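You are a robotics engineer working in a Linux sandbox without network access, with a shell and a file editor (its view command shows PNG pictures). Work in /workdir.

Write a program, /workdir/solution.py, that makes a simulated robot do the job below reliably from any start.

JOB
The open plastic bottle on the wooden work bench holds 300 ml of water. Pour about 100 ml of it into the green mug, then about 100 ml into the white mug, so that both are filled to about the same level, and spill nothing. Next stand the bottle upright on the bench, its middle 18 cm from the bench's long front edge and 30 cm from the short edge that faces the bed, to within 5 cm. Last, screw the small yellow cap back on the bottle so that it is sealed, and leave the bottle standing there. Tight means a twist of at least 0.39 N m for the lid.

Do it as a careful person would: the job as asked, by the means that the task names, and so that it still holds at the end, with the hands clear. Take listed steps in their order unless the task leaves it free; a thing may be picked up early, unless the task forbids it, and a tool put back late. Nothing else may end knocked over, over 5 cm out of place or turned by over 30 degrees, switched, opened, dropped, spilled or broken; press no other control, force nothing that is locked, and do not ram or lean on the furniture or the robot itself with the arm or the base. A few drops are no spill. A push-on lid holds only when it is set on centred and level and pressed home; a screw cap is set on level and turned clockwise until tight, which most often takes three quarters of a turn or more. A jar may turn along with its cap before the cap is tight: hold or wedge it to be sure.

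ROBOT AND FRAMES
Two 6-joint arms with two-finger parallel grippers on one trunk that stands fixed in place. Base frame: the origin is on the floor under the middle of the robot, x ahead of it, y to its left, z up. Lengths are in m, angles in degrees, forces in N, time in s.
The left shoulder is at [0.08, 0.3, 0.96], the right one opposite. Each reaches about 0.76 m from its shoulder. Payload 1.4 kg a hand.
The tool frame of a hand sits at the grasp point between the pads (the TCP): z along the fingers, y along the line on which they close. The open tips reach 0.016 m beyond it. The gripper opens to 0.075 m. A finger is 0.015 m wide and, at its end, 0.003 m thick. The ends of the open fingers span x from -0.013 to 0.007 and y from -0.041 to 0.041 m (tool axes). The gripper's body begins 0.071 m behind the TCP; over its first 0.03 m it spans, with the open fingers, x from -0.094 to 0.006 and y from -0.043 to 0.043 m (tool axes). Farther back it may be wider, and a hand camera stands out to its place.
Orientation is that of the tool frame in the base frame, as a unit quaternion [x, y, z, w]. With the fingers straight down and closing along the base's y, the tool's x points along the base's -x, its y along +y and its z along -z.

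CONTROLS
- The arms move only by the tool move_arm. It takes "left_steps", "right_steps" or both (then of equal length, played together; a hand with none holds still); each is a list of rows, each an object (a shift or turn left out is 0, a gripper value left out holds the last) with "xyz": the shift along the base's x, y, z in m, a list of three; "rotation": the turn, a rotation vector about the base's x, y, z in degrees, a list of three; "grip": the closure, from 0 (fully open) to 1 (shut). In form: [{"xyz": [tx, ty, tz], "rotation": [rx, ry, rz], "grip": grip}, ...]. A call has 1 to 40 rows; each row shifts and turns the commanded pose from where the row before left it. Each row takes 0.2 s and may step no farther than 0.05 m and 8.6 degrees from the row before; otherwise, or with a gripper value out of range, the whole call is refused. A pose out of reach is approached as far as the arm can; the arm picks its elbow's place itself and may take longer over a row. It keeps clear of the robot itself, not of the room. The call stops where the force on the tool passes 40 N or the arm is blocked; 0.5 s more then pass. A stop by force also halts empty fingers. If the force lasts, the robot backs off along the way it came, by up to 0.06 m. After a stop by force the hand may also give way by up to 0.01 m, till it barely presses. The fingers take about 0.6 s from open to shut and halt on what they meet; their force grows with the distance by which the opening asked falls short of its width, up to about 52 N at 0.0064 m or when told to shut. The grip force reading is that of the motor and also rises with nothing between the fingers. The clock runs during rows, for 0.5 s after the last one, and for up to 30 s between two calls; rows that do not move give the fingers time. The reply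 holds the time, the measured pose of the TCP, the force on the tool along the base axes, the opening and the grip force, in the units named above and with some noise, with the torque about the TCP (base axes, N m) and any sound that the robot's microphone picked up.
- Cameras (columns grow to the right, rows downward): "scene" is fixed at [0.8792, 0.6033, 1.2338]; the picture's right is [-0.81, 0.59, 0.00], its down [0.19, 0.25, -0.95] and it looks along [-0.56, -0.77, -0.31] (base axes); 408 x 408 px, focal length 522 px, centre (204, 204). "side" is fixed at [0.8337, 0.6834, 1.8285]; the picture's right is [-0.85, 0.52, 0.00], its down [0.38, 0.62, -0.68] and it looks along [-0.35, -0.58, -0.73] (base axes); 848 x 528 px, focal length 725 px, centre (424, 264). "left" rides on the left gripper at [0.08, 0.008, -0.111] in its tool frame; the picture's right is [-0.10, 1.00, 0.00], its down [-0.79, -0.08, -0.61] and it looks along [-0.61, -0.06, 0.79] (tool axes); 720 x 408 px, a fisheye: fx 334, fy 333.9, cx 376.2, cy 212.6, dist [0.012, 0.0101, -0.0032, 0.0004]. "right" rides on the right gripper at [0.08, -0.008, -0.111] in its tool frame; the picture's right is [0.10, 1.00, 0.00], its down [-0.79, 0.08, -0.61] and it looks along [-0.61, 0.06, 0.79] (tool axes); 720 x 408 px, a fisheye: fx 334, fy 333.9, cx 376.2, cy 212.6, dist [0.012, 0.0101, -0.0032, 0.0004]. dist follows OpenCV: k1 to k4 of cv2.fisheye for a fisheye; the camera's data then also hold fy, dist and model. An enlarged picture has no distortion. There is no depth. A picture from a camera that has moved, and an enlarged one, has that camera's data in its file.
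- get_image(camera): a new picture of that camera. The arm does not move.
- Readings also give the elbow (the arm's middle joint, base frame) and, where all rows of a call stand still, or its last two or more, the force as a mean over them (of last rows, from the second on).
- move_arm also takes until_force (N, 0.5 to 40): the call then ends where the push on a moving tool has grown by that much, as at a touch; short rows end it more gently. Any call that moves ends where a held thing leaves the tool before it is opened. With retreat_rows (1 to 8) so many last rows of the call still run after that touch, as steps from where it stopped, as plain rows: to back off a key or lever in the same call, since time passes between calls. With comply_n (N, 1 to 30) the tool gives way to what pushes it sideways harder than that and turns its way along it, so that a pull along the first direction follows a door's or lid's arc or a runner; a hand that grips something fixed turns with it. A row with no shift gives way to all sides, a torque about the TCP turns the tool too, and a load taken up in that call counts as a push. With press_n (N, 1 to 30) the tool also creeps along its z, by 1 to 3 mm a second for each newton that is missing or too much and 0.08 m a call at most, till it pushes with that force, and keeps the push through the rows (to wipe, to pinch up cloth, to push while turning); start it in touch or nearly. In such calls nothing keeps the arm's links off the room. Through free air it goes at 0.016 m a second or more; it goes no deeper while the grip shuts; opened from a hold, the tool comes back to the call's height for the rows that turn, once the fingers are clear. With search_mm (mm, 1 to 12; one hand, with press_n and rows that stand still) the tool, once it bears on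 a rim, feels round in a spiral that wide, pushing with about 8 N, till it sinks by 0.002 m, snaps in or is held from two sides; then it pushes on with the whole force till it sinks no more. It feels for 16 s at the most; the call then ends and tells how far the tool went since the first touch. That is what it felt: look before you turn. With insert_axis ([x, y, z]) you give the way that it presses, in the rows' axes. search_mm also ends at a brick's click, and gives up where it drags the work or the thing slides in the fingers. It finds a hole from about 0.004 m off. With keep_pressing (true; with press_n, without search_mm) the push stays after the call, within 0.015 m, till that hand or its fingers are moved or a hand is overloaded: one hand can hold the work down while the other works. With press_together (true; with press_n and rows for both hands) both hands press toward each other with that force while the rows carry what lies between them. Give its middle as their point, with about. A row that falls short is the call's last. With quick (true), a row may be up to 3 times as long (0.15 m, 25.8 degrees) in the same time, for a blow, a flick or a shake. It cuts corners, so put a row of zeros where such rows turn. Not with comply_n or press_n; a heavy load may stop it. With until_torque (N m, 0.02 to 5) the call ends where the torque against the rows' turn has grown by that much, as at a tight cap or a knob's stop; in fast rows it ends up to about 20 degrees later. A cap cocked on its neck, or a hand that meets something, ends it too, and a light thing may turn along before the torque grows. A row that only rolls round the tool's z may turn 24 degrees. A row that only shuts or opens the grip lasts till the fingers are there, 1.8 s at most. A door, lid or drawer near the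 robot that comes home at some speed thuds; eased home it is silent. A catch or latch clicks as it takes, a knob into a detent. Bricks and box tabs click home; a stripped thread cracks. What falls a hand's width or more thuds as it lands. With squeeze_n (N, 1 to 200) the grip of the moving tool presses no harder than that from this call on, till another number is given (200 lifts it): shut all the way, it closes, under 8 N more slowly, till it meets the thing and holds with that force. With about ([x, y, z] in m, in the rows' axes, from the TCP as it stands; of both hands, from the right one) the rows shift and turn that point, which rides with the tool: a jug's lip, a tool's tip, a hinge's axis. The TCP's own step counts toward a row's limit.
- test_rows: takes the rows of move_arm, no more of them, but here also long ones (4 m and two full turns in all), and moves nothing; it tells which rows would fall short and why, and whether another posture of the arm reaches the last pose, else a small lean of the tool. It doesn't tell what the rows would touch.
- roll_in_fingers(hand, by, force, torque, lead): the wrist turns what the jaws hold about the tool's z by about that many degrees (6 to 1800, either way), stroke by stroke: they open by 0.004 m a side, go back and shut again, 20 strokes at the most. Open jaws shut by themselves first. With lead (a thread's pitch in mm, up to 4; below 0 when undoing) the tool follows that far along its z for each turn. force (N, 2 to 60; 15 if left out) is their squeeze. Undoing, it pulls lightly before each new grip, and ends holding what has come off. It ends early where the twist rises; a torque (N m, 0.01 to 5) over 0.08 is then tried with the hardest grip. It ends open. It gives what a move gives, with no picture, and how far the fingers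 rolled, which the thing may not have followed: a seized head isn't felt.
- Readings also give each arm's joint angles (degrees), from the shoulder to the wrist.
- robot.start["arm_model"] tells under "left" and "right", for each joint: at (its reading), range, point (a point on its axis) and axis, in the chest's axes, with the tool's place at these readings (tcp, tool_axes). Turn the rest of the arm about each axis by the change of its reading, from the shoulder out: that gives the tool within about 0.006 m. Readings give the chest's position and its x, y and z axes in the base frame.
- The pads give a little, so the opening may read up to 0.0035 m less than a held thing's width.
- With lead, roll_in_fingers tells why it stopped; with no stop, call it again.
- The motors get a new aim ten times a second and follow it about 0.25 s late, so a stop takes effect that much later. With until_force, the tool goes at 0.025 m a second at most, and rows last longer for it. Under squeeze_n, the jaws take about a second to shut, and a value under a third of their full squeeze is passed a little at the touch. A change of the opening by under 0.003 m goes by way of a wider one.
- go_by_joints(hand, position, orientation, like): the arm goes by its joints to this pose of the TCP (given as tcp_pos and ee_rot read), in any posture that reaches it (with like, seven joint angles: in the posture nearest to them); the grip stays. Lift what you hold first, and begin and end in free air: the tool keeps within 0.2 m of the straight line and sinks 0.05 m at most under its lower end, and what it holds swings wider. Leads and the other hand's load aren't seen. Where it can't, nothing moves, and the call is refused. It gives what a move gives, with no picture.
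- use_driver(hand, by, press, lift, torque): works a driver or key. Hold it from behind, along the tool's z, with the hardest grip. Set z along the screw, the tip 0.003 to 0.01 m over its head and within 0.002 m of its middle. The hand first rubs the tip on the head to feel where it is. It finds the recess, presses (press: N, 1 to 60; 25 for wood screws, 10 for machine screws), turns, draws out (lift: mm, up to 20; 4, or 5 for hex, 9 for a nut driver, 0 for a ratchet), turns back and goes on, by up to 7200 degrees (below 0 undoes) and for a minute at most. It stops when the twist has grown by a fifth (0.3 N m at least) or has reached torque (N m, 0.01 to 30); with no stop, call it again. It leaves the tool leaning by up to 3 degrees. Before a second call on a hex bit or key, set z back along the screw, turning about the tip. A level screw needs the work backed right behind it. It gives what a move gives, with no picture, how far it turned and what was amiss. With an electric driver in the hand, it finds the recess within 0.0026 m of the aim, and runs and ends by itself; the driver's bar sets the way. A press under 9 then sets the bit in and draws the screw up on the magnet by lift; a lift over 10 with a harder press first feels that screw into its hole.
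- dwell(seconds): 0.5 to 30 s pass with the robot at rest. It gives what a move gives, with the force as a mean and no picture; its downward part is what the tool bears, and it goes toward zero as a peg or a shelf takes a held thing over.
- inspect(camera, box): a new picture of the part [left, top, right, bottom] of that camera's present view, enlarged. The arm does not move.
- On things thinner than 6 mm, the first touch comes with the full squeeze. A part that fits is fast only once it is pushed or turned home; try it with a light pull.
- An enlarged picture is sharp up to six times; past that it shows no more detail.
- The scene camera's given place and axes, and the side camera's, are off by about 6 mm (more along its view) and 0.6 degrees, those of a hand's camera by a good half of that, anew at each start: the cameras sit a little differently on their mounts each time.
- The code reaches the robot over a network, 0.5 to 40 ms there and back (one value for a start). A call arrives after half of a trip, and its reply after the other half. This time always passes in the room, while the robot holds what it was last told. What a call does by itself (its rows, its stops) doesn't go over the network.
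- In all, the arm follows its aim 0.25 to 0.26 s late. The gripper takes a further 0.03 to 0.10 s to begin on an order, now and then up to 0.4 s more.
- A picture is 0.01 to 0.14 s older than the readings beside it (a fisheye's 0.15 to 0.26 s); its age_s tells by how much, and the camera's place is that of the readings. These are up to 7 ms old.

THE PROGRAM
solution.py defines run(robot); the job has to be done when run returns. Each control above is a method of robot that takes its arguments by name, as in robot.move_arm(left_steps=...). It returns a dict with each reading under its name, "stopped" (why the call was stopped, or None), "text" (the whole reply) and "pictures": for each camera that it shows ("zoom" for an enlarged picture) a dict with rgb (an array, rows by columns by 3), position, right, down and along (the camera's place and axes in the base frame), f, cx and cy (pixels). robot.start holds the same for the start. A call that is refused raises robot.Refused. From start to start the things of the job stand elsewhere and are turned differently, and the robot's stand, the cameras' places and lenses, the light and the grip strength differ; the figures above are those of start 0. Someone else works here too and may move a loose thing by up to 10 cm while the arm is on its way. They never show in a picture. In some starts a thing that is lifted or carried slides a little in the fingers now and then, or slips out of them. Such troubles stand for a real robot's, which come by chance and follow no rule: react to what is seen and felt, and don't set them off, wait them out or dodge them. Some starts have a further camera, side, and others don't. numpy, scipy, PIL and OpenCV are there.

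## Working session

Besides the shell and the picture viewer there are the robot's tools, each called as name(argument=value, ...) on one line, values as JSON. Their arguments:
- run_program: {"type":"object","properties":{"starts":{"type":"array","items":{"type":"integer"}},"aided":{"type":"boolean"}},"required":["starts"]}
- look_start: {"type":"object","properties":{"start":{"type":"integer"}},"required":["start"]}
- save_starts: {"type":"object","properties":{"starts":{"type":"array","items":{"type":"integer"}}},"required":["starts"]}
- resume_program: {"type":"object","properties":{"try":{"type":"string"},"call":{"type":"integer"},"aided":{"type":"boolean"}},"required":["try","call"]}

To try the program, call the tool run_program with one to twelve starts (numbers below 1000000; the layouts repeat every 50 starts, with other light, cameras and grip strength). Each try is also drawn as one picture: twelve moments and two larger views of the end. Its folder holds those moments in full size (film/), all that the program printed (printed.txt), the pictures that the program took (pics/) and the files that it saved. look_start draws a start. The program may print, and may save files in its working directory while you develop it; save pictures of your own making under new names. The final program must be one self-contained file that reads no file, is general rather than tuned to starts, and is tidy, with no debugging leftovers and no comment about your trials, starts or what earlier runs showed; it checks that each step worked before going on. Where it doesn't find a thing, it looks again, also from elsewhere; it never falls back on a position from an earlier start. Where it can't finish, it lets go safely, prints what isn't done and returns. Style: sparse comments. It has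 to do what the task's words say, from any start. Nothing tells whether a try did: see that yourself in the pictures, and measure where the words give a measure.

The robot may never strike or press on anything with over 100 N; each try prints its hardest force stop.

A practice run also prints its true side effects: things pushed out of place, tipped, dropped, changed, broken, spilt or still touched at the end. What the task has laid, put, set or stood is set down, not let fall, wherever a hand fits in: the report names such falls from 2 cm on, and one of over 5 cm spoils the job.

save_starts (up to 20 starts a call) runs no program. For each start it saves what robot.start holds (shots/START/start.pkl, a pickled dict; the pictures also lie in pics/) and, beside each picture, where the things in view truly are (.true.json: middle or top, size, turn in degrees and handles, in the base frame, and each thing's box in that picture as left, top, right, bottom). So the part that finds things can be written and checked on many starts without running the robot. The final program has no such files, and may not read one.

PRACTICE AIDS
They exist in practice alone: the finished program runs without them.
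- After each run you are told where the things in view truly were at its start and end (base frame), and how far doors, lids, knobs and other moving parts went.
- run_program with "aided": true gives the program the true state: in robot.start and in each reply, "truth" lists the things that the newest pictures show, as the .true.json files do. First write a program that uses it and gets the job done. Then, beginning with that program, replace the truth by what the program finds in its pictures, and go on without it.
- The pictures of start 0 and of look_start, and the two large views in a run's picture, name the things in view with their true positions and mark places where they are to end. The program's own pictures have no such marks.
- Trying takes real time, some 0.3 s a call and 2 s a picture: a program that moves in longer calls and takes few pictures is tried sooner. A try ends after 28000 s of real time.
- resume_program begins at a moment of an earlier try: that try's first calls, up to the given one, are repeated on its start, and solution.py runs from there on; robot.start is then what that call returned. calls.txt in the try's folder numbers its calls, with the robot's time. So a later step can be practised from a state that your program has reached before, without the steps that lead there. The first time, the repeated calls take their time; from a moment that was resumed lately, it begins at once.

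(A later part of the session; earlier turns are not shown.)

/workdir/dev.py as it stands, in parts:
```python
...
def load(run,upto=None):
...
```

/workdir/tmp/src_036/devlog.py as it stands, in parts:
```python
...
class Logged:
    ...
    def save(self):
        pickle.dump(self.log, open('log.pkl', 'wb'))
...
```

View /workdir/runs/038_start352996/film.png

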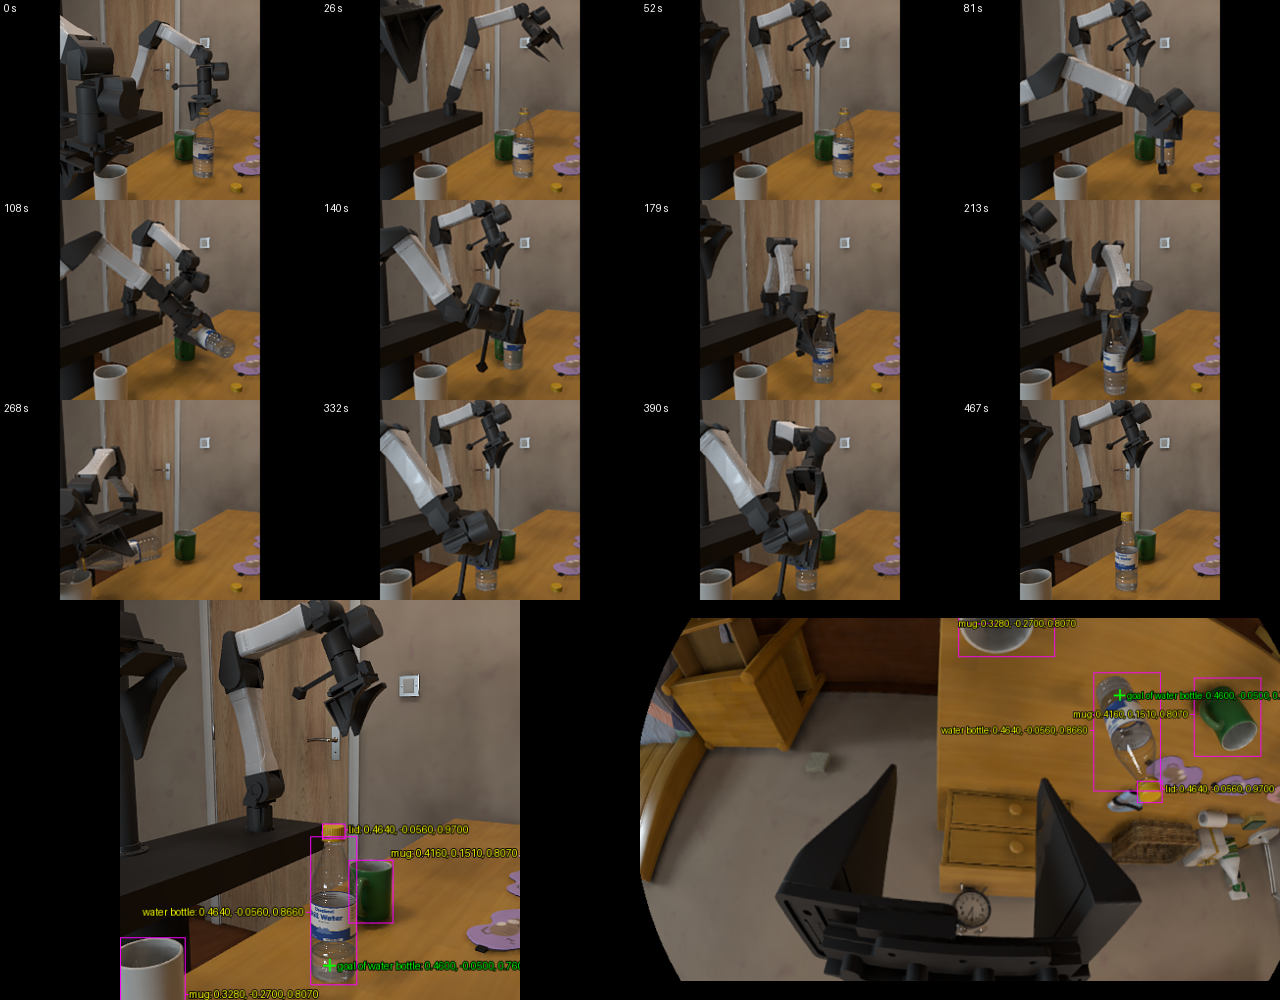

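```bash
cd /workdir; wc -l src/*.py solution.py; cat src/task.py
```

```text
   100 src/arm.py
    54 src/devlog.py
   339 src/find.py
   135 src/kin.py
   174 src/pic.py
   323 src/plan.py
    86 src/see.py
   646 src/task.py
   289 src/ways.py
  2053 solution.py
  4199 total


# Joint angles from which each hand camera looks over the bench and at the room's straight edges.
SURVEY = {
    "left": [[-12, -26, 7, 82, 24, 24], [-75, -30, 6, 77, 48, 73], [-63, -72, 55, 38, 44, 110],
             [-24, -3, 17, 36, 36, 111], [29, 25, -42, 79, -31, 111], [40, -32, 21, 64, -21, 82],
             [40, -57, 48, 49, -59, -103], [-19, -10, 8, 69, -35, -18]],
    "right": [[59, -17, 9, 79, -34, 5], [51, -18, 22, 43, -57, -97], [97, -51, 30, 80, -71, -73],
              [-5, -57, 35, 60, -4, -75], [-16, 29, -42, 74, 18, -98], [-40, -1, 3, 63, 33, -102],
              [-12, -31, 21, 80, 41, -33], [-6, 4, 2, 81, 48, 37]]}
PORTION = 100.0
# The full bottle begins to run at about this tilt in degrees, and gives so many ml for each further one, with a lag.
FIRST_DROP, ML_PER_DEGREE, RUN_OFF_TIME = 82.7, 19.4, 4.1
AT_GOAL = 0.043
SCREWING_DIP = math.radians(42)
CAP_OPENING, CAP_SEAT = 0.05, 0.203
FIRM, TIGHT = 0.53, 0.68


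class Job:
    """What the robot knows and holds, how it keeps that up to date, and how it handles the bottle."""

    def __init__(self, robot):
        self.body = Body(robot)
        self.scene, self.planner = self.body.scene, Planner(self.body)
        self.arms = list(self.body.arms.values())
        self.survey_pictures = []
        self.poured = dict.fromkeys(MUGS, 0.0)
        self.alarms = {name: [] for name in THINGS}
        self.carrier = self.hold = self.first_hold = None
        self.closing = Closing(self)

    @property
    def free_arms(self):
        return [arm for arm in self.arms if arm not in (self.carrier, self.closing.holder, self.closing.capper)]

    def survey(self):
        """Look round, calibrate the arms and find the bench and the things; a repeat adds other views."""
        body, scene, pictures = self.body, self.scene, self.survey_pictures
        if not pictures:
            body.follow({arm: body.trace(arm, straight(arm.tool, raised(arm.tool, 0.1))) + [HOME] for arm in self.arms})
        share = 0.8 ** (len(pictures) // 18)
        for postures in [*zip(*[np.radians(SURVEY[arm.side]) for arm in self.arms]), (HOME, HOME)]:
            body.follow({arm: [HOME + share * (q - HOME)] for arm, q in zip(self.arms, postures)})
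            pictures += [body.picture(arm) for arm in self.arms]
        scene.edges, scene.place = None, {}
        scene.learn_wood(pictures)
        scene.find_yaw(pictures)
        scene.calibrate(pictures, np.geomspace(0.06, 0.003, 12))
        scene.find_edges(pictures)
        if scene.edges is None:
            raise Trouble("the bench's edges do not show")
        for name in THINGS:
            xy, score = scene.search(name, pictures)
            say(name, xy, score)  #DEV
            if score < 0.35:
                raise Trouble(f"the {name} does not show")
            scene.place[name] = xy
        scene.calibrate(pictures, np.array([12, 12, 8, 8, 5, 5, 2, 2, 2]) / 1000)
        for name in MUGS:
            scene.find_handle(name, pictures)
        say("survey", *scene.place.values(), scene.goal)  #DEV
        pictures.clear()

    def review(self, pictures, anywhere):
        """Bring the things' places up to date; return the names of those seen and of those that have moved."""
        seen, moved_things = [], []
        for name, known in list(self.scene.place.items()):
            xy = self.scene.locate(name, pictures, anywhere)
            if xy is not None:
                seen.append(name)
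                if np.linalg.norm(xy - known) > 0.009:
                    self.scene.place[name] = xy
                    self.scene.handle.pop(name, None)
                    moved_things.append(name)
        say("  review", len(self.body.robot.log), len(pictures), *[self.scene.scores[n] if n in self.scene.place else "-" for n in THINGS])  #DEV
        return seen, moved_things

    def look_again(self, *needed):
        """Look at the bench from more and more places, until the needed things show."""
        body, scene = self.body, self.scene
        pictures, doubtful = [], []
        for attempt in range(5):
            for arm in self.free_arms:
                body.go(arm, self.planner.fresh_view(arm, scene.place[doubtful[0]], pictures) if doubtful else HOME)
                pictures.append(body.picture(arm))
            seen, moved_things = self.review(pictures, attempt > 1)
            doubtful = [name for name in needed if name not in seen] + moved_things
            doubtful += [name for name in MUGS if name not in scene.handle and not attempt]
            if not doubtful:
                break
        scene.glimpsed.clear()
        for arm in self.free_arms:
            body.go_home(arm)
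        for name in seen:
            if name in needed or name in set(MUGS) - set(scene.handle):
                scene.place[name] = scene.measure(name, scene.place[name], pictures)[0]
                if name in MUGS:
                    scene.find_handle(name, pictures)
        for name in set(needed) - set(seen):
            raise Missing(name)

    def watch(self):
        """Make sure that what is held is still in the hand and that nothing has been moved."""
        if self.carrier:
            self.check_hold()
        self.closing.check_cap_held()
        pictures = [self.body.picture(arm) for arm in self.free_arms]
        for name, known in self.scene.place.items() if pictures else []:
            xy = None if name == "bottle" and self.closing.holder else self.scene.locate(name, pictures)
            if xy is not None and np.linalg.norm([known, *self.alarms[name]] - xy, axis=1).min() > 0.018:
                say("  alarm", name, xy, self.scene.scores[name])  #DEV
                self.alarms[name].append(xy)
                self.scene.glimpsed[name] = xy
                raise Missing(name)

    def travel(self, arm, path, speed=1.0):
        """Follow a path, near the things in short legs with a look after each."""
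        if path is None:
            raise Trouble(f"the {arm.side} arm has no clear way")
        while len(path) > 1:
            centres, radii = arm_balls(arm, path[0])
            gap = min((gap - radii).min() for gap in self.body.gaps_to_things(centres).values())
            covered = [np.linalg.norm(arm.tool_at(q)[:3, 3] - arm.tool_at(path[0])[:3, 3]) for q in path]
            end = next((k for k, length in enumerate(covered[:-2]) if length > max(0.055, gap - 0.05)), len(path) - 1)
            self.body.move(arm, path[1:end + 1], speed)
            path = path[end:]
            self.watch()

    def grip_bottle(self, arm, grip):
        body, bottle = self.body, standing(self.scene.place["bottle"])
        body.set_grip(arm, 0.075)
        way, path = self.planner.way_off(arm, grip, WAYS_ON)
        self.travel(arm, body.route(arm, path[-1]))
        for place, within in ((way[0], 0.004), ((0, 0), 0.002)):
            seen = sight("label", bottle, body.steady_close_up(arm, apply(bottle, 0.085 * UP), 0.058), 0.7)
            if seen is None:
                raise Missing("bottle")
            grip = standing(seen[:2, 3]) @ inverse(bottle) @ grip
            bottle, self.scene.place["bottle"] = standing(seen[:2, 3]), seen[:2, 3]
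            body.line(arm, backed_off(grip, *place), 0.3, within)
        body.set_grip(arm, 0, squeeze_n=38)
        say("grip", arm.side, arm.opening, arm.squeeze, truth(body, "water bottle"))  #DEV
        if not 0.048 < arm.opening < 0.068:
            raise Missing("bottle")

    def let_go(self, arm):
        self.body.relax(arm)
        self.body.set_grip(arm, 0.075)
        self.body.move(arm, self.planner.way_off(arm, arm.tool, WAYS_OFF)[1], 0.4)

    def take_bottle(self, arm):
        """Get the bottle into this hand, by way of the bench if the other one has it or alone reaches it."""
        other = self.body.other(arm)
        if self.carrier is arm:
            return
        if not self.carrier and not self.planner.bottle_grips(arm, self.scene.place["bottle"], CARRYING):
            self.pick_up_bottle(other)
        if self.carrier:
            near = ((other.tool @ self.hold)[:2, 3] + 2 * self.scene.goal) / 3
            self.stand_bottle(self.way_to_rest(near, [(each, self.hold_for(each)) for each in self.arms]))
        self.pick_up_bottle(arm)

    def hold_for(self, arm):
        return squared_up(self.hold) if arm is self.carrier else CARRYING[0]

    def pick_up_bottle(self, arm):
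        body, place = self.body, self.scene.place
        grips = self.planner.bottle_grips(arm, place["bottle"], CARRYING)
        self.grip_bottle(arm, first(grips, "the bottle is out of reach"))
        self.carrier, self.hold = arm, inverse(arm.tool) @ turned(standing(place.pop("bottle")), yaw_of(arm.tool))
        self.hold[1, 3] -= apply(self.hold, GRIP_HEIGHT * UP)[1]
        self.first_hold = self.hold
        self.check_hold()
        self.first_hold = self.hold
        self.weigh_in()
        body.line(arm, raised(arm.tool, 0.02), 0.3, 0.008)
        self.check_hold()

    def weigh_in(self):
        self.carrier.held = bottle_balls(self.hold)
        self.carrier.load = (0.32 - sum(self.poured.values()) / 1000, apply(self.hold, 0.065 * UP))

    def check_hold(self):
        """Follow the bottle in the fingers; a small slide is made up for, a large one needs a new grip."""
        arm = self.carrier
        picture = self.body.close_up(arm, apply(arm.tool @ self.first_hold, 0.075 * UP), 0.058)
        hold = held_bottle(self.hold, picture) if arm.opening > 0.045 else None
        if hold is None:
            raise Slipped("the bottle does not show in the fingers")
        if np.linalg.norm(apply(hold - self.hold, [0 * UP, BOTTLE_HEIGHT * UP]), axis=1).max() > 0.003:
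            self.hold = hold
            self.weigh_in()
        slide = np.linalg.norm(apply(hold - self.first_hold, GRIP_HEIGHT * UP))
        say("  hold", len(self.body.robot.log), *picture.fit, self.hold is hold, slide, math.degrees(math.acos(min(1, hold[:3, 2] @ self.first_hold[:3, 2]))), arm.opening, apply(arm.tool @ hold, 0.1065 * UP), np.degrees(np.arccos((arm.tool @ hold)[2, 2])), truth(self.body, "water bottle"))  #DEV
        if slide > 0.012 or hold[:3, 2] @ self.first_hold[:3, 2] < math.cos(0.12):
            raise Slipped("the bottle has slipped in the fingers")

    def way_down(self, xy):
        grips = self.planner.bottle_grips(self.carrier, xy, [standable(self.hold)])
        return self.planner.carry(self.carrier, [raised(grip, 0.02) for grip in grips[:4]])

    def way_to_rest(self, near, holds):
        places = near + sorted(grid((-0.3, 0.31), (-0.3, 0.31), 0.03), key=np.linalg.norm)
        for xy in islice((xy for xy in places if self.planner.can_rest(xy, holds)), 8):
            path = self.way_down(xy)
            if path:
                return path
        raise Trouble("there is no free place for the bottle")

    def stand_bottle(self, path):
        self.travel(self.carrier, path, 0.6)
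        self.put_down()

    def upright_grip(self):
        """The tool pose that stands the held bottle right where it is."""
        tool, hold = self.carrier.tool, standable(self.hold)
        return turned(standing(apply(tool @ hold, GRIP_HEIGHT * UP)), yaw_of(tool)) @ inverse(hold)

    def rescue_bottle(self):
        """Stand a bottle that is not held as it should be at the nearest place where it can be gripped anew."""
        arm = self.carrier
        bottle = arm.tool @ self.hold
        stands = bottle[2, 3] < BENCH_Z + 0.005 and bottle[2, 2] > math.cos(0.09)
        if arm.opening < 0.015 or (stands and self.planner.over_bench(bottle[:2, 3])):
            self.put_down(upright=False)
            return
        holds = [(arm, standable(self.hold)), (arm, CARRYING[0])]
        there = bottle[2, 3] < BENCH_Z + 0.03 and self.planner.can_rest(bottle[:2, 3], holds)
        if not (there and self.planner.room(arm, [self.upright_grip()], ["load"], arm.opening, 0.0)):
            self.body.move(arm, self.way_to_rest(bottle[:2, 3], holds), 0.5)
            with suppress(Slipped):
                self.check_hold()
        self.put_down()

    def put_down(self, upright=True):
        body, arm = self.body, self.carrier
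        grip = self.upright_grip() if upright else arm.tool
        with suppress(Blocked):
            if upright:
                body.line(arm, raised(grip, 0.006), 0.2, 0.003)
            for sink in np.arange(0.001, 0.03, 0.005):
                height = arm.tool[2, 3]
                arm.load = (arm.load[0] * 0.4 * upright, arm.load[1])
                body.move(arm, body.trace(arm, [raised(grip, -sink)]), 0.1)
                say("  down", sink, arm.tool[2, 3] - grip[2, 3], truth(body, "water bottle"))  #DEV
                if arm.opening < 0.015 or arm.tool[2, 3] > max(height - 0.0015, grip[2, 3] - sink + 0.003):
                    break
        self.scene.place["bottle"] = (arm.tool @ self.hold)[:2, 3]
        self.carrier, arm.load, arm.held = None, NO_LOAD, NOTHING
        self.let_go(arm)
        self.look_again("bottle")
        say("stood", self.scene.place["bottle"], truth(body, "water bottle"))  #DEV

    def fill(self, name):
        planner, body = self.planner, self.body
        portion = np.mean([PORTION] + [volume for mug, volume in self.poured.items() if mug != name and volume])
        if self.poured[name] > portion - 8:
            return
        ways = [(merit + 0.08 * (arm is (self.carrier or body.arms["right"])), way) for arm in self.arms
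                for merit, way in planner.pourings(arm, name, self.hold_for(arm))]
        if ways or not self.carrier:
            self.take_bottle(first(best_first(ways), f"there is no way to pour into the {name}")[0])
        arm = self.carrier
        for _, way, view in best_first(planner.pourings(arm, name, self.hold_for(arm))):
            path = planner.carry(arm, [way.bottle(0) @ inverse(self.hold_for(arm))])
            if path:
                say("fill", name, arm.side, np.degrees([way.azimuth, way.spin]))  #DEV
                self.travel(arm, path, 0.6)
                body.go(body.other(arm), view)
                body.robot.checkpoint("pour", (self, name, way, portion))  #DEV
                Pour(self, name, way).run(portion)
                return
        raise Slipped(f"this grip gives no way to pour into the {name}")

    def off_goal(self):
        return np.linalg.norm(self.scene.place["bottle"] - self.scene.goal)

    def place_bottle(self):
        if self.carrier or self.off_goal() > AT_GOAL:
            xy, arms = self.planner.final_place([(arm, self.hold_for(arm)) for arm in self.arms])
            self.take_bottle(self.carrier if self.carrier in arms else arms[0])
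            self.stand_bottle(self.way_down(xy))
        if self.off_goal() > AT_GOAL:
            raise Trouble("the bottle does not stand at its place")
< truncated lines 297-358 >
...her, apply(self.mug, 0.065 * UP), 0.072)
        self.mug = sight(self.name, self.mug, picture, 1.0)
        if self.mug is None or np.linalg.norm(self.mug[:2, 3] - self.way.mug) > 0.012:
            raise Missing(self.name)
        return picture, self.mug, bottle_balls(self.arm.tool @ self.job.hold)

    @property
    def brink(self):
        """The tilt at which what is left in the bottle begins to run."""
        return self.first_drop + sum(self.job.poured.values()) / ML_PER_DEGREE

    @property
    def flow(self):
        return max(self.tilt - self.brink, 0) * ML_PER_DEGREE / RUN_OFF_TIME

    def reckon(self, seconds):
        """Add what should have run in that time and correct it by the waterline; tell whether that showed."""
        poured = self.job.poured
        poured[self.name] += self.flow * seconds
        seen = self.gauge.read(*self.look(), poured[self.name])
        say("  level", len(self.body.robot.log), self.body.reply["time"], self.tilt, math.degrees(math.acos((self.arm.tool @ self.job.hold)[2, 2])), seen, poured[self.name], self.first_drop, *self.gauge.steps, getattr(self, "miss", 0), truth(self.body, "water bottle"))  #DEV
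        if seen is not None:
            self.first_drop -= (seen - poured[self.name]) / 60
            poured[self.name] += (seen - poured[self.name]) / 2
        self.job.weigh_in()
        return seen is not None

    def trickle(self, portion):
        """Tip on slowly until the water that is under way makes up the portion, then stop the flow."""
        job = self.job
        self.tip(self.brink - 1.2, 0.12)
        for count in range(80):
            before, missing = self.body.reply["time"], portion - job.poured[self.name]
            if missing < self.flow or self.first_drop > FIRST_DROP + 4:
                break
            if count % 4 == 3 and missing > 25:
                job.check_hold()
            self.tip(self.tilt + np.clip((missing - 3 * self.flow) / 90, 0.13, 0.5), 0.3)
            self.reckon(self.body.reply["time"] - before)
        job.poured[self.name] += 0.6 * self.flow
        self.tip(self.tilt - 9, 0.8, 0.007)
        self.body.wait(1.0)

    def run(self, portion):
        job = self.job
        try:
            for tilt in (55, 73, self.brink - 5.4):
                self.look()
                self.tip(tilt, 0.5 if tilt < 75 else 0.2)
                job.check_hold()
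            self.gauge = Gauge(*self.look(), job.poured[self.name])
            for _ in range(3):
                self.trickle(portion)
                source = "its waterline" if any([self.reckon(0), self.reckon(0)]) else "the bottle's tilt"
                if job.poured[self.name] > portion - 8:
                    print(f"The {self.name} holds about {job.poured[self.name]:.0f} ml, going by {source}.")
                    return
            raise Trouble(f"the {self.name} is still short of water")
        finally:
            self.tip(0, 0.5, 0.007)
            self.body.go_home(self.watcher)


class Closing:
    """One hand holds the standing bottle, while the other fetches the cap, seats it and screws it tight."""

    def __init__(self, job):
        self.job, self.body, self.scene, self.planner = job, job.body, job.scene, job.planner
        self.holder = self.capper = None
        self.cap_hold = self.taken_from = self.cap_on = None
        self.tight = False

    def run(self):
        self.job.place_bottle()
        if self.cap_on is None:
            self.fetch_cap()
            self.body.robot.checkpoint("seat", self.job)  #DEV
            self.seat_cap()
            if len(self.stroke()) < 9:
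                self.back_off()
                self.job.look_again("bottle")
        if not self.tight:
            if not self.capper:
                self.return_to_cap()
            self.screw_cap()
            self.back_off()
        self.job.look_again("bottle")
        self.job.place_bottle()

    def pull_cap(self):
        """Draw a cap that lies too far off to be gripped nearer."""
        body = self.body
        arm, start, end = first(self.planner.cap_pulls(), "the cap is out of reach")
        body.set_grip(arm, 0, squeeze_n=10)
        self.job.travel(arm, body.route(arm, arm.joints_for(raised(start, 0.04))))
        body.descend(arm, start)
        say("pull", len(body.robot.log), truth(body, "lid"))  #DEV
        with body.pressing(arm, 3.5):
            body.move(arm, body.trace(arm, straight(start, end)), 0.1)
        body.line(arm, raised(arm.tool, 0.04), 0.2, 0.01)
        say("pulled", truth(body, "lid"))  #DEV
        body.go_home(arm)
        body.set_grip(arm, 0.075)
        self.job.look_again("cap")

    def hold_bottle(self, arm, grip):
        self.job.grip_bottle(arm, grip)
        self.holder = arm

    def fetch_cap(self):
        body = self.body
        for _ in range(3):
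            if not any(self.planner.cap_grips(arm) for arm in self.job.arms):
                self.pull_cap()
        arm, (grip, *_), holding = first(self.planner.capping(self.scene.place["bottle"]), "the cap is out of reach")
        self.hold_bottle(body.other(arm), holding)
        body.set_grip(arm, 0.055)
        self.job.travel(arm, body.route(arm, arm.joints_for(backed_off(grip, 0.01, 0.05))))
        cap = standing(self.scene.place["cap"])
        cap = sight("cap", cap, body.steady_close_up(arm, apply(cap, 0.006 * UP), 0.04), 0.5)
        if cap is None:
            raise Missing("cap")
        grips = [cap_grip(cap[:3, 3], yaw_of(grip), dip) for dip in np.linspace(dip_of(grip), math.radians(35), 6)]
        grip = next((grip for grip in grips if is_bent(arm.joints_for(raised(grip, -0.008)))), grips[-1])
        body.descend(arm, raised(grip, -0.001))
        say("descend", pose_difference(arm.tool, grip) * [57, 57, 57, 1000, 1000, 1000], np.degrees(arm.q))  #DEV
        body.set_grip(arm, 0, squeeze_n=45)
        self.capper, self.taken_from = arm, grip
        self.cap_hold = inverse(arm.tool) @ turned(cap, yaw_of(grip))
        self.cap_hold[1, 3] = 0
        say("cap", arm.side, arm.opening, self.cap_hold[:3, 3], math.degrees(dip_of(grip)), truth(body, "lid"))  #DEV
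        del self.scene.place["cap"]
        arm.held = np.array([[*apply(self.cap_hold, 0.006 * UP), CAP_RADIUS]])
        body.line(arm, backed_off(grip, 0.005, 0.03), 0.3, 0.01)
        self.check_cap_held()

    def check_cap_held(self):
        arm = self.capper
        if self.cap_hold is not None and not 0.026 < arm.opening < 0.035:
            self.scene.place["cap"] = arm.tool[:2, 3]
            self.capper, self.cap_hold, arm.held = None, None, NOTHING
            raise Missing("cap")

    def lay_cap_down(self):
        body, arm = self.body, self.capper
        if self.cap_hold is not None:
            body.go(arm, arm.joints_for(backed_off(self.taken_from, 0.01, 0.05)))
            body.descend(arm, raised(self.taken_from, -0.003))
            body.set_grip(arm, 0.055)
            self.scene.place["cap"] = (arm.tool @ self.cap_hold)[:2, 3]
            self.cap_hold, arm.held = None, NOTHING

    def neck_picture(self, bottle):
        return self.body.steady_close_up(self.capper, apply(bottle, 0.209 * UP), 0.034)

    def follow_cap(self, picture):
        """Note where the cap is held, if the picture shows that it has slid up or down."""
        cap = self.capper.tool @ self.cap_hold
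        seen = sight("cap", cap, picture, 0.0) if picture.shows(picture.project(apply(cap, CAP_HEIGHT * UP))) else None
        if seen is not None and abs(seen[2, 3] - cap[2, 3]) > 0.003:
            self.cap_hold = inverse(self.capper.tool) @ raised(cap, seen[2, 3] - cap[2, 3])

    def seat_cap(self):
        """Press the cap lightly on the neck and circle, so that it finds its way over the rim."""
        body, arm, xy = self.body, self.capper, self.scene.place["bottle"]
        yaws = self.planner.stroke(arm, xy, dip_of(inverse(self.cap_hold)), self.holder.joints)
        yaw = first(yaws[len(yaws) // 2:], "there is no room at the bottle's neck")
        bottle = standing(xy)

        def over_neck(ahead, aside, height):
            offset = pose(np.eye(3), [ahead, aside, BOTTLE_HEIGHT + height])
            return turned(bottle, yaw) @ offset @ inverse(self.cap_hold)

        body.go(arm, arm.joints_for(over_neck(0, 0, 0.035)))
        for ahead in (-0.001, -0.004, 0.0015, -0.007):
            for height, within in ((0.012, 0.004), (0.003, 0.0012)):
                self.check_cap_held()
                picture = self.neck_picture(bottle)
                self.follow_cap(picture)
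                bottle = sight("ring", bottle, picture, 0.8)
                if bottle is None:
                    raise Trouble("the bottle's neck does not show")
                body.line(arm, over_neck(ahead, 0, height), 0.15, within)
            say("hover", (arm.tool @ self.cap_hold)[:3, 3], truth(body, "lid"), truth(body, "water bottle"))  #DEV
            share = np.linspace(0, 1, 40)
            spiral = circle_points(0.01 * np.minimum(share / 0.85, (1 - share) / 0.15), -0.002, 34 * share)
            with body.pressing(arm, 2.5):
                body.move(arm, body.trace(arm, [over_neck(ahead, 0, -0.002)]), 0.1)
                say("press", (arm.tool @ self.cap_hold)[:3, 3], truth(body, "lid"), truth(body, "water bottle"))  #DEV
                body.play(arm, [over_neck(*point) for point in spiral + [ahead, 0, 0]])
                self.check_cap_held()
                picture, cap = self.neck_picture(bottle), arm.tool @ self.cap_hold
            ring = sight("ring", bottle, picture, 0.0)
            ring = bottle if ring is None else ring
            say("seat", ahead, ring[2, 3] + BOTTLE_HEIGHT - cap[2, 3], cap[:3, 3], truth(body, "lid"), truth(body, "water bottle"))  #DEV
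            if cap[2, 3] < ring[2, 3] + BOTTLE_HEIGHT - 0.0045:
                self.cap_on = np.r_[(ring + cap)[:2, 3] / 2, ring[2, 3] + CAP_SEAT]
                self.cap_hold, arm.held = None, NOTHING
                return
            body.line(arm, over_neck(0, 0, 0.02), 0.15, 0.01)
        raise Trouble("the cap does not go onto the neck")

    def return_to_cap(self):
        body, xy = self.body, self.scene.place["bottle"]
        ways = [(len(yaws), (arm, grip, yaws[0])) for arm in self.job.arms
                for grip, yaws in self.planner.holding_grips(body.other(arm), xy, SCREWING_DIP)]
        arm, grip, yaw = first(best_first(ways), "there is no room to turn the cap")
        self.hold_bottle(body.other(arm), grip)
        self.capper, self.cap_on[:2] = arm, self.scene.place["bottle"]
        body.go(arm, arm.joints_for(raised(cap_grip(self.cap_on, yaw, SCREWING_DIP), 0.04)))

    def stroke(self):
        return self.planner.stroke(self.capper, self.cap_on[:2], SCREWING_DIP, self.holder.joints)

    def twist(self):
        """The torque on the cap, as the mean of what the two wrists read about the bottle's axis."""
        about = [arm.torque[2] + np.cross(arm.tool[:3, 3] - self.cap_on, arm.force)[2]
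                 for arm in (self.capper, self.holder)]
        self.about = np.array(about)  #DEV
        return (about[0] - about[1]) / 2

    def grip_cap_on_neck(self, yaw):
        body, arm = self.body, self.capper
        body.relax(arm)
        body.set_grip(arm, CAP_OPENING)
        swing = np.linspace([yaw_of(arm.tool), dip_of(arm.tool)], [yaw, SCREWING_DIP], 12)
        body.move(arm, body.trace(arm, [cap_grip(self.cap_on, *angles) for angles in swing]), 0.7)
        bottle = pose(np.eye(3), self.cap_on - CAP_SEAT * UP)
        picture = self.neck_picture(bottle)
        bottle = sight("capped neck", bottle, picture, 0.15)
        if bottle is not None:
            self.cap_on = apply(bottle, CAP_SEAT * UP)
        body.settle(arm, cap_grip(self.cap_on, yaw, SCREWING_DIP), 0.0015)
        body.set_grip(arm, 0, squeeze_n=80)
        say("  regrip", self.cap_on, arm.opening, arm.squeeze, truth(body, "lid"))  #DEV
        if not 0.0275 < arm.opening < 0.035:
            if sight("cap", pose(np.eye(3), self.cap_on), picture, 0.0) is None:
                self.scene.place["cap"], self.cap_on = self.cap_on[:2], None
                raise Missing("cap")
            raise Trouble("the fingers have missed the cap")

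    def screw_cap(self):
        """Turn the cap clockwise stroke by stroke, in smaller steps once it resists."""
        body, arm, yaws = self.body, self.capper, self.stroke()
        if len(yaws) < 4:
            raise Trouble("there is no room to turn the cap")
        spare = max(len(yaws) - 15, 0) // 2
        begin, end, firm_steps = yaws[spare], yaws[-1 - spare], 0
        for _ in range(math.ceil(math.radians(720) / (begin - end))):
            self.grip_cap_on_neck(begin)
            yaw = begin
            while yaw > end + 0.01:
                yaw = max(yaw - (0.2 if self.twist() < 0.22 and yaw < begin else 0.05), end)
                body.move(arm, body.trace(arm, [cap_grip(self.cap_on - 0.003 * UP, yaw, SCREWING_DIP)]), 0.8)
                say("  turn", _, round(math.degrees(begin - yaw)), self.twist(), self.about, arm.opening, truth(body, "lid"), truth(body, "water bottle"))  #DEV
                firm_steps += self.twist() > FIRM
                if self.twist() > TIGHT or firm_steps > 7:
                    print(f"The cap is tight, at a twist of about {self.twist():.2f} N m.")
                    self.tight = True
                    return
        raise Trouble("the cap does not get tight")

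    def back_off(self):
        """Free both hands; a cap that is still held goes back to where it was."""
        with suppress(Missing):
            self.check_cap_held()
        self.lay_cap_down()
        if self.capper:
            arm = self.capper
            self.body.relax(arm)
            self.body.set_grip(arm, CAP_OPENING)
            self.capper = None
            self.body.line(arm, backed_off(arm.tool, 0.01, 0.04), 0.3, 0.01)
            self.body.go_home(arm)
        if self.holder:
            arm, self.holder = self.holder, None
            self.job.let_go(arm)


def run(robot):
    robot = Logged(robot)  #DEV
    job = Job(robot)
    steps = [("find the things", job.survey),
             ("pour into the green mug", job.fill, "green mug"),
             ("pour into the white mug", job.fill, "white mug"),
             ("stand the bottle at its place", job.place_bottle),
             ("screw the cap on", job.closing.run)]
    steps = [s for k, s in enumerate(steps) if k not in SKIP]  #DEV
    try:
        while steps:
            job.persist(*steps[0][1:])
            steps.pop(0)
            robot.checkpoint(f"step{5 - len(SKIP) - len(steps)}", job)  #DEV
        print(f"The bottle stands {100 * job.off_goal():.1f} cm from its place.")
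    except Exception as error:
        say(__import__("traceback").format_exc())  #DEV
        print(f"Giving up: {error}. Not done: {', '.join(step[0] for step in steps)}.")
        job.give_up()
    finally:  #DEV
        robot.save()  #DEV
```

```bash
cd /workdir; ls runs/038_start352996/pics | grep png | sed -n 95,125p; sed -n 297,358p src/task.py; cat src/plan.py
```

```text
191_zoom.png
196_zoom.png
198_zoom.png
200_zoom.png
201_right.png
204_zoom.png
205_right.png
207_zoom.png
208_right.png
210_zoom.png
213_zoom.png
216_right.png
218_right.png
222_right.png
226_zoom.png
227_right.png
229_zoom.png
230_right.png
232_zoom.png
235_zoom.png
236_zoom.png
238_zoom.png
239_zoom.png
241_zoom.png
242_zoom.png
245_zoom.png
247_zoom.png
249_zoom.png
250_zoom.png
252_zoom.png
255_zoom.png
        if self.free_arms:
            self.look_again(*[trouble.name] if isinstance(trouble, Missing) else [])

    def persist(self, step, *arguments):
        trouble = None
        for _ in range(3 if step == self.survey else 12):
            try:
                if trouble and step != self.survey:
                    self.recover(trouble)
                return step(*arguments)
            except Trouble as error:
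                print(f"Trouble: {error}.")
                say("TROUBLE", len(self.body.robot.log), self.body.reply["time"], error)  #DEV
                trouble = error
        raise trouble

    def give_up(self):
        with suppress(Trouble):
            if self.carrier:
                self.rescue_bottle()
        with suppress(Trouble):
            self.closing.back_off()
        for arm in self.free_arms if self.scene.edges is not None else []:
            with suppress(Trouble):
                self.body.go_home(arm)


class Pour:
    """Tips the bottle over a mug, while the other hand's camera watches the water rise."""

    def __init__(self, job, name, way):
        self.job, self.body, self.name, self.way = job, job.body, name, way
        self.arm, self.watcher = job.carrier, job.body.other(job.carrier)
        self.mug = standing(job.scene.place[name])
        self.tilt, self.drift = 0.0, np.zeros(3)
        self.gauge, self.first_drop = None, FIRST_DROP

    def tip(self, tilt, speed, lift=0.0):
        """Tip the bottle to this many degrees, and learn how far its mouth then is from where it should be."""
        hold = squared_up(self.job.hold)
        tilts = np.radians(np.linspace(self.tilt, tilt, 2 + int(abs(tilt - self.tilt) / 4))[1:])
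        poses = [raised(self.way.bottle(t), lift) for t in tilts]
        trace = self.body.trace if tilt > self.tilt else self.body.trace_nearly
        self.body.move(self.arm, trace(self.arm, [moved(T @ inverse(hold), self.drift) for T in poses]), speed)
        self.tilt = tilt
        miss = apply(poses[-1] - self.arm.tool @ hold, BOTTLE_HEIGHT * UP)
        self.drift = np.clip(self.drift + 0.5 * (miss - miss.clip(-0.001, 0.001)), -0.02, 0.02)
        self.miss = miss  #DEV

    def look(self):
        picture = self.body.close_up(self.watcher, apply(self.mug, 0.065 * UP), 0.072)
        self.mug = sight(self.name, self.mug, picture, 1.0)
        if self.mug is None or np.linalg.norm(self.mug[:2, 3] - self.way.mug) > 0.012:
            raise Missing(self.name)
        return picture, self.mug, bottle_balls(self.arm.tool @ self.job.hold)

    @property
    def brink(self):
        """The tilt at which what is left in the bottle begins to run."""
        return self.first_drop + sum(self.job.poured.values()) / ML_PER_DEGREE

    @property


HOME = np.radians([0, -10, -3, 80, 0, 0])
FINGER_CORNER = np.array([0.007, 0.0, 0.016])
JOINT_RESERVE = math.radians(2.5)
POSE_SCALE = np.repeat([0.06, 1.0], 3)


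class Trouble(Exception):
    pass


class Slipped(Trouble):
    pass


class Blocked(Trouble):
    pass


class Missing(Trouble):
    def __init__(self, name):
        super().__init__(f"the {name} does not show where it was")
        self.name = name


def hand_balls(opening):
    """Balls (x, y, z, radius) in the tool frame that cover a gripper and its camera."""
    half = opening / 2
    finger = [(0.003, 0.0015, 0.012, 0.005), (-0.002, 0.003, 0.0, 0.01), (-0.004, 0.006, -0.02, 0.012),
              (-0.025, 0.007, -0.022, 0.012), (-0.004, 0.01, -0.04, 0.012), (-0.045, 0.011, -0.04, 0.012)]
    finger += [(x, 0.014, -0.059, 0.015) for x in (-0.004, -0.03, -0.055, -0.08)]
    return np.array([(x, s * (half + y), z, r) for x, y, z, r in finger for s in (-1, 1)]
                    + [(x, y, -0.077, 0.015) for x in (-0.084, -0.044, -0.004) for y in (-0.033, 0.033)]
                    + [(-0.076, 0, -0.09, 0.022)] + [(-0.044, 0, z, 0.033) for z in (-0.11, -0.14, -0.175)]
                    + [(x, 0, -0.122, 0.011) for x in (0.0, 0.02, 0.04, 0.06)] + [(0.086, 0, -0.121, 0.021)])


def arm_balls(arm, joints, opening=None, carried=True):
    tool, points, axes = chain(arm.side, joints)
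    local = np.r_[hand_balls(arm.opening if opening is None else opening), arm.held[:len(arm.held) * carried]]
    links = np.r_[np.linspace(points[2], points[3], 5), [points[4] + 0.06 * axes[4], points[3] + 0.04 * axes[4]]]
    centres = np.r_[apply(tool, local[:, :3]), links] + arm.model[12:]
    return centres, np.r_[local[:, 3], [0.044] * len(links)]


def gap_to_box(points, low, high):
    out = np.maximum(np.array(low) - points, points - np.array(high))
    return np.linalg.norm(out.clip(0), axis=1) + out.max(1).clip(None, 0)


def gap_to_post(points, xy, radius, height):
    flat = np.c_[np.linalg.norm(points[:, :2] - xy, axis=1), points[:, 2]]
    return gap_to_box(flat, (-1, 0), (radius, BENCH_Z + height))


def gap_to_trunk(points):
    chest = gap_to_box(points, (-1.0, -0.45, 0.0), (0.16, 0.45, 0.92))
    return np.minimum(chest, gap_to_post(points, (0.0, 0.0), 0.05, 2.0))


def blend(A, B, count):
    change = pose_difference(B, A)
    return [shifted(A, change * t) for t in np.linspace(0, 1, count + 1)[1:]]


def straight(*poses):
    """Poses about 1.5 cm or 5 degrees apart along straight lines through the given ones."""
    out = [poses[0]]
    for A, B in zip(poses, poses[1:]):
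        change = pose_difference(B, A)
        out += blend(A, B, 1 + int(max(np.linalg.norm(change[:3]) / 0.09, np.linalg.norm(change[3:]) / 0.015)))
    return out


def raised(T, height):
    return pose(T[:3, :3], T[:3, 3] + height * UP)


def is_bent(joints):
    """Whether the elbow is bent enough for small corrections to take effect."""
    return joints is not None and joints[2] > math.radians(-55)


class Body:
    """Moves the arms along paths of true joint angles and takes the hand cameras' pictures."""

    def __init__(self, robot):
        self.robot = robot
        self.arms = {side: Arm(side, robot.start) for side in SIDES}
        self.scene = Scene(self.arms)
        self.reply = robot.start
        self.wariness = 0.0

    def other(self, arm):
        return self.arms[OTHER[arm.side]]

    def send(self, aims, grip=None, **options):
        """Play motor angles, one row each."""
        count = len(next(iter(aims.values())))
        for begin in range(0, count, 40):
            rows = {}
            for arm, angles in aims.items():
                poses = [forward(arm.side, q) for q in [arm.aim, *angles[begin:begin + 40]]]
                steps = [pose_difference(B, A) for A, B in zip(poses, poses[1:])]
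                rows[arm.side + "_steps"] = [{"xyz": s[3:].tolist(), "rotation": np.degrees(s[:3]).tolist(),
                                              **({} if grip is None else {"grip": float(grip)})} for s in steps]
            try:
                self.reply = self.robot.move_arm(**rows, **options)
            except self.robot.Refused as refusal:
                raise Trouble(f"a move was refused: {refusal}") from refusal
            stopped, short = self.reply["stopped"], re.search(r"out of reach\D*(\d+)", self.reply["text"])
            end = begin + (max(int(short[1]), 1) if short else 40)
            for arm in self.arms.values():
                played = aims[arm][begin:end] if arm in aims and not stopped else []
                lag = arm.aim - arm.q
                arm.read(self.reply, played)
                if arm in aims:
                    arm.aim = arm.q.copy() if stopped else np.array(played[-1])
                    arm.was_stopped |= bool(stopped or short)
                arm.wind_up = np.clip(arm.wind_up + arm.aim - arm.q - lag, -JOINT_FRICTION, JOINT_FRICTION)
            self.robot.note(aim={a: self.arms[a].aim for a in SIDES}, tool={a: self.arms[a].tool for a in SIDES})  #DEV
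            if stopped:
                raise Blocked(f"a move was stopped: {stopped}")
            if short:
                self.wariness += 0.004
                raise Trouble("a move fell short")

    def follow(self, paths, speed=1.0):
        """Ease along paths of true joint angles, both arms together if both have one."""
        tracks = {}
        for arm, path in paths.items():
            angles = np.array([arm.aim] + [arm.motor_angles(q) for q in path])
            effort = (np.abs(np.diff(angles, axis=0)) @ [1.5, 1.2, 1.0, 0.8, 0.8, 0.8]) / (0.1 * speed)
            tracks[arm] = angles, np.r_[0, np.cumsum(effort + 1e-9)]
        count = max(1, int(0.6 * max(effort[-1] for _, effort in tracks.values())))
        while True:
            pace = np.minimum(np.minimum(np.arange(count), np.arange(count)[::-1]) + 1, 3)
            share = np.cumsum(pace) / pace.sum()
            aims = {arm: np.array([np.interp(share * effort[-1], effort, column) for column in angles.T]).T
                    for arm, (angles, effort) in tracks.items()}
            poses = [[forward(arm.side, q) for q in [arm.aim, *angles]] for arm, angles in aims.items()]
            steps = np.array([pose_difference(B, A) for line in poses for A, B in zip(line, line[1:])])
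            excess = (np.linalg.norm(steps.reshape(-1, 2, 3), axis=2) / [0.145, 0.045]).max() / speed
            if excess <= 1:
                return self.send(aims)
            count = math.ceil(count * excess)

    def move(self, arm, path, speed=1.0):
        if path is None:
            raise Trouble(f"the {arm.side} arm has no way there")
        self.follow({arm: path}, speed)

    def settle(self, arm, tool, within=0.001, tries=6):
        """Correct the command until the soft joints have truly brought the tool to its pose."""
        wanted = arm.joints_for(tool)
        for _ in range(tries * is_bent(wanted)):
            miss = pose_difference(tool, arm.tool) * POSE_SCALE
            if np.linalg.norm(miss.reshape(2, 3), axis=1).max() < within:
                return
            T, points, axes = chain(arm.side, arm.joints)
            J = np.c_[axes, np.cross(axes, T[:3, 3] - points)].T * POSE_SCALE[:, None]
            step = np.linalg.solve(J.T @ J + np.diag((6 * JOINT_FRICTION) ** 2), J.T @ miss)
            step += 0.6 * ramp(np.abs(step), 0.001, 0.004) * (np.sign(step) * JOINT_FRICTION - arm.wind_up)
            nominal = arm.motor_angles(wanted)
            self.send({arm: [np.clip(arm.aim + np.clip(step, -0.03, 0.03), nominal - 0.09, nominal + 0.09)]})

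    def line(self, arm, tool, speed=0.3, within=0.0015):
        self.move(arm, self.trace(arm, straight(arm.tool, tool)[1:]), speed)
        self.settle(arm, tool, within)

    def descend(self, arm, tool):
        """Come down to a pose in steps that each make up for what the joints' friction has held back."""
        self.move(arm, self.trace(arm, straight(arm.tool, raised(tool, 0.025), raised(tool, 0.014))[1:]), 0.2)
        lag = 0.0
        for asked, height in ((0.014, 0.005), (0.005, 0.0)):
            lag += arm.tool[2, 3] - tool[2, 3] - asked
            self.move(arm, self.trace(arm, [raised(tool, height - lag)]), 0.15)

    def play(self, arm, poses):
        path = self.trace(arm, poses)
        if path is None:
            raise Trouble(f"the {arm.side} arm has no way there")
        self.send({arm: [arm.motor_angles(q) for q in path]})

    def relax(self, arm):
        self.move(arm, [arm.joints], 0.3)

    @contextmanager
    def pressing(self, arm, newtons):
        """Within this, moves aim so far past their poses that the soft joints press the fingertips down."""
        arm.load = (-newtons / 9.81, FINGER_CORNER)
        try:
            yield
        finally:
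            arm.load = NO_LOAD

    def set_grip(self, arm, opening, **options):
        self.send({arm: [arm.aim] * 2}, float(np.clip(1 - opening / 0.075, 0, 1)), **options)

    def wait(self, seconds):
        self.reply = self.robot.dwell(seconds=seconds)
        for arm in self.arms.values():
            arm.read(self.reply)

    def picture(self, arm):
        reply = self.robot.get_image(camera=arm.side)
        note_state(self)  #DEV
        return Picture(reply["pictures"][arm.side], arm, self.other(arm))

    def close_up(self, arm, point, radius):
        lens = Picture(arm.lens, arm, self.other(arm))
        lens.T = arm.tool @ arm.mount
        rows, cols = lens.rgb.shape[:2]
        distance = np.linalg.norm(point - lens.eye)
        half = min(radius * lens.focal[0] / distance, rows / 2 - 1)
        centre = np.clip(lens.project(point), half, [cols - half, rows - half])
        reply = self.robot.inspect(camera=arm.side, box=np.r_[centre - half, centre + half].round().tolist())
        note_state(self, depth=distance + 0.3 * radius, point=point, radius=radius)  #DEV
        return Picture(reply["pictures"]["zoom"], arm, self.other(arm), distance + 0.3 * radius)

    def steady_close_up(self, arm, point, radius):
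        self.wait(0.5)
        return self.close_up(arm, point, radius)

    def gap_to_thing(self, centres, name, xy):
        if name == "bottle":
            neck = gap_to_post(centres, xy, 0.019, BOTTLE_HEIGHT + 0.004)
            return np.minimum(neck, gap_to_post(centres, xy, BOTTLE_RADIUS, 0.16))
        if name == "cap":
            return gap_to_post(centres, xy, CAP_RADIUS, CAP_HEIGHT)
        if name not in self.scene.handle:
            return gap_to_post(centres, xy, 0.078, MUG_HEIGHT)
        handle = xy + 0.058 * rot_z(self.scene.handle[name])[:2, 0]
        return np.minimum(gap_to_post(centres, xy, MUG_RADIUS, MUG_HEIGHT), gap_to_post(centres, handle, 0.02, 0.085))

    def gaps_to_things(self, centres):
        gaps = {name: self.gap_to_thing(centres, name, xy) for name, xy in self.scene.place.items()}
        for name, xy in self.scene.glimpsed.items():
            gaps[f"glimpsed {name}"] = self.gap_to_thing(centres, name, xy)
        return gaps

    def clearance(self, arm, joints, ignore=(), opening=None, other_joints=None):
        """Smallest gap between an arm, with what it holds, and everything else."""
        scene, other = self.scene, self.other(arm)
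        centres, radii = arm_balls(arm, joints, opening, "load" not in ignore)
        local = (centres - scene.on_bench(0, 0)) @ rot_z(scene.yaw)
        gaps = {"bench": local[:, 2] + 0.01,
                "drawers": gap_to_box(local, (0.45, 0.0, 0.0), (1.0, 0.34, 0.21)),
                "back of the bench": gap_to_box(local, (0.56, -1.0, 0.0), (1.0, 2.0, 2.0)),
                "trunk": gap_to_trunk(centres), **self.gaps_to_things(centres)}
        if gaps["trunk"].min() < 0.1:
            # The robot guards its trunk by where the motors read the arm to be.
            as_read = arm_balls(arm, joints - arm.model[:6], opening, "load" not in ignore)[0] - arm.model[12:]
            gaps["trunk as read"] = gap_to_trunk(as_read) - self.wariness
        if "other arm" not in ignore:
            other_joints = other.q + other.model[:6] if other_joints is None else other_joints
            theirs, sizes = arm_balls(other, other_joints, carried="load" not in ignore)
            apart = np.linalg.norm(centres[:, None] - theirs, axis=2) - sizes
            gaps["other arm"] = apart.min(1) - 0.01 - self.wariness
        return min(float((gap - radii).min()) for name, gap in gaps.items() if name not in ignore)

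    def reserve(self, arm, joints):
        return -math.pi if joints is None else joint_margin(joints - arm.model[:6])

    def trace(self, arm, poses):
        path = []
        for T in poses:
            path.append(arm.joints_for(T))
            if self.reserve(arm, path[-1]) < (JOINT_RESERVE if len(path) > 3 else 0):
                return None
        return path

    def trace_nearly(self, arm, poses):
        """A path that comes as close to the poses as the joints' ranges allow, for moves that cannot be left undone."""
        low, high = arm.model[:6] + [JOINT_LOW + JOINT_RESERVE, JOINT_HIGH - JOINT_RESERVE]
        path = [arm.joints]
        for T in poses:
            joints = arm.joints_for(T)
            if self.reserve(arm, joints) < JOINT_RESERVE:
                joints = least_squares(lambda q: pose_difference(arm.tool_at(q), T) * POSE_SCALE,
                                       path[-1].clip(low + 0.001, high - 0.001), bounds=(low, high), max_nfev=15).x
            path.append(joints)
        return path[1:]

    def is_clear(self, arm, path, gap=0.02, ignore=()):
        """Whether a path keeps the gap, or near its ends at least the gap that they have."""
        ends = [self.clearance(arm, q, ignore) - 0.004 for q in (path[0], path[-1])]
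        for k, q in enumerate(path):
            needed = min(gap, ends[0] + 0.002 * k, ends[1] + 0.002 * (len(path) - 1 - k))
            if self.clearance(arm, q, ignore) < needed:
                return False
        return True

    def route(self, arm, goal):
        if goal is None:
            raise Trouble(f"the {arm.side} arm does not reach there")
        start = arm.joints
        lifts = [[q] + [j for j in (arm.joints_for(raised(arm.tool_at(q), h)) for h in (0.06, 0.12, 0.2))
                        if self.reserve(arm, j) > JOINT_RESERVE] for q in (start, goal)]
        options = [[a, b] for a in lifts[0] for b in lifts[1]]
        options += [[a, HOME, b] for a, b in options]
        chance = np.random.default_rng(0)
        for k in range(300):
            via = (start + goal) / 2 + chance.normal(0, 0.15 + k / 500, 6)
            if self.reserve(arm, via) > JOINT_RESERVE:
                options.append([lifts[0][k % len(lifts[0])], via, lifts[1][k // 4 % len(lifts[1])]])
        options = [np.array([start, *vias, goal]) for vias in options]
        for corners in sorted(options, key=lambda c: np.linalg.norm(np.diff(c, axis=0), axis=1).sum()):
            path = [start] + [q for a, b in zip(corners, corners[1:])
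                              for q in np.linspace(a, b, 1 + math.ceil(np.abs(b - a).max() / 0.05))[1:]]
            if self.is_clear(arm, path):
                return path
        raise Trouble(f"the {arm.side} arm has no clear way")

    def go(self, arm, goal):
        if goal is None or np.abs(arm.joints - goal).max() > 0.03:
            self.move(arm, self.route(arm, goal)[1:])

    def go_home(self, arm):
        self.go(arm, HOME)
        if arm.was_stopped:
            arm.aim, arm.was_stopped = arm.q.copy(), False
```

```bash
cd /workdir; python3 - <<'E'
from PIL import Image, ImageDraw
d='runs/038_start352996/pics/'
names=['186_right','201_right','205_right','208_right','216_right','218_right','222_right','227_right','230_right']
W=Image.new('RGB',(720*3,408*3))
import json
for k,n in enumerate(names):
    im=Image.open(d+n+'.png').convert('RGB')
    j=json.load(open(d+n+'.json'))
    ImageDraw.Draw(im).text((5,5),n+' '+str(j.get('time','')),fill='yellow')
    W.paste(im,(720*(k%3),408*(k//3)))
W.resize((1620,918)).save('tmp/m.png')
print(j)
names=['200_zoom','204_zoom','207_zoom','210_zoom','213_zoom','226_zoom','229_zoom','232_zoom']
W=Image.new('RGB',(400*4,400*2))
for k,n in enumerate(names):
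    im=Image.open(d+n+'.png').convert('RGB').resize((400,400))
    ImageDraw.Draw(im).text((5,5),n,fill='yellow')
    W.paste(im,(400*(k%4),400*(k//4)))
W.save('tmp/m3.png')
E
```

```text
{'position': [0.2005, -0.3171, 1.1634], 'right': [-0.1674, 0.9813, -0.0957], 'down': [0.4409, 0.1613, 0.8829], 'along': [0.8818, 0.1056, -0.4596], 'f': 334.0, 'cx': 376.2, 'cy': 212.6, 'fy': 333.9, 'dist': [0.012, 0.0101, -0.0032, 0.0004], 'model': 'fisheye', 'age_s': 0.191}
```

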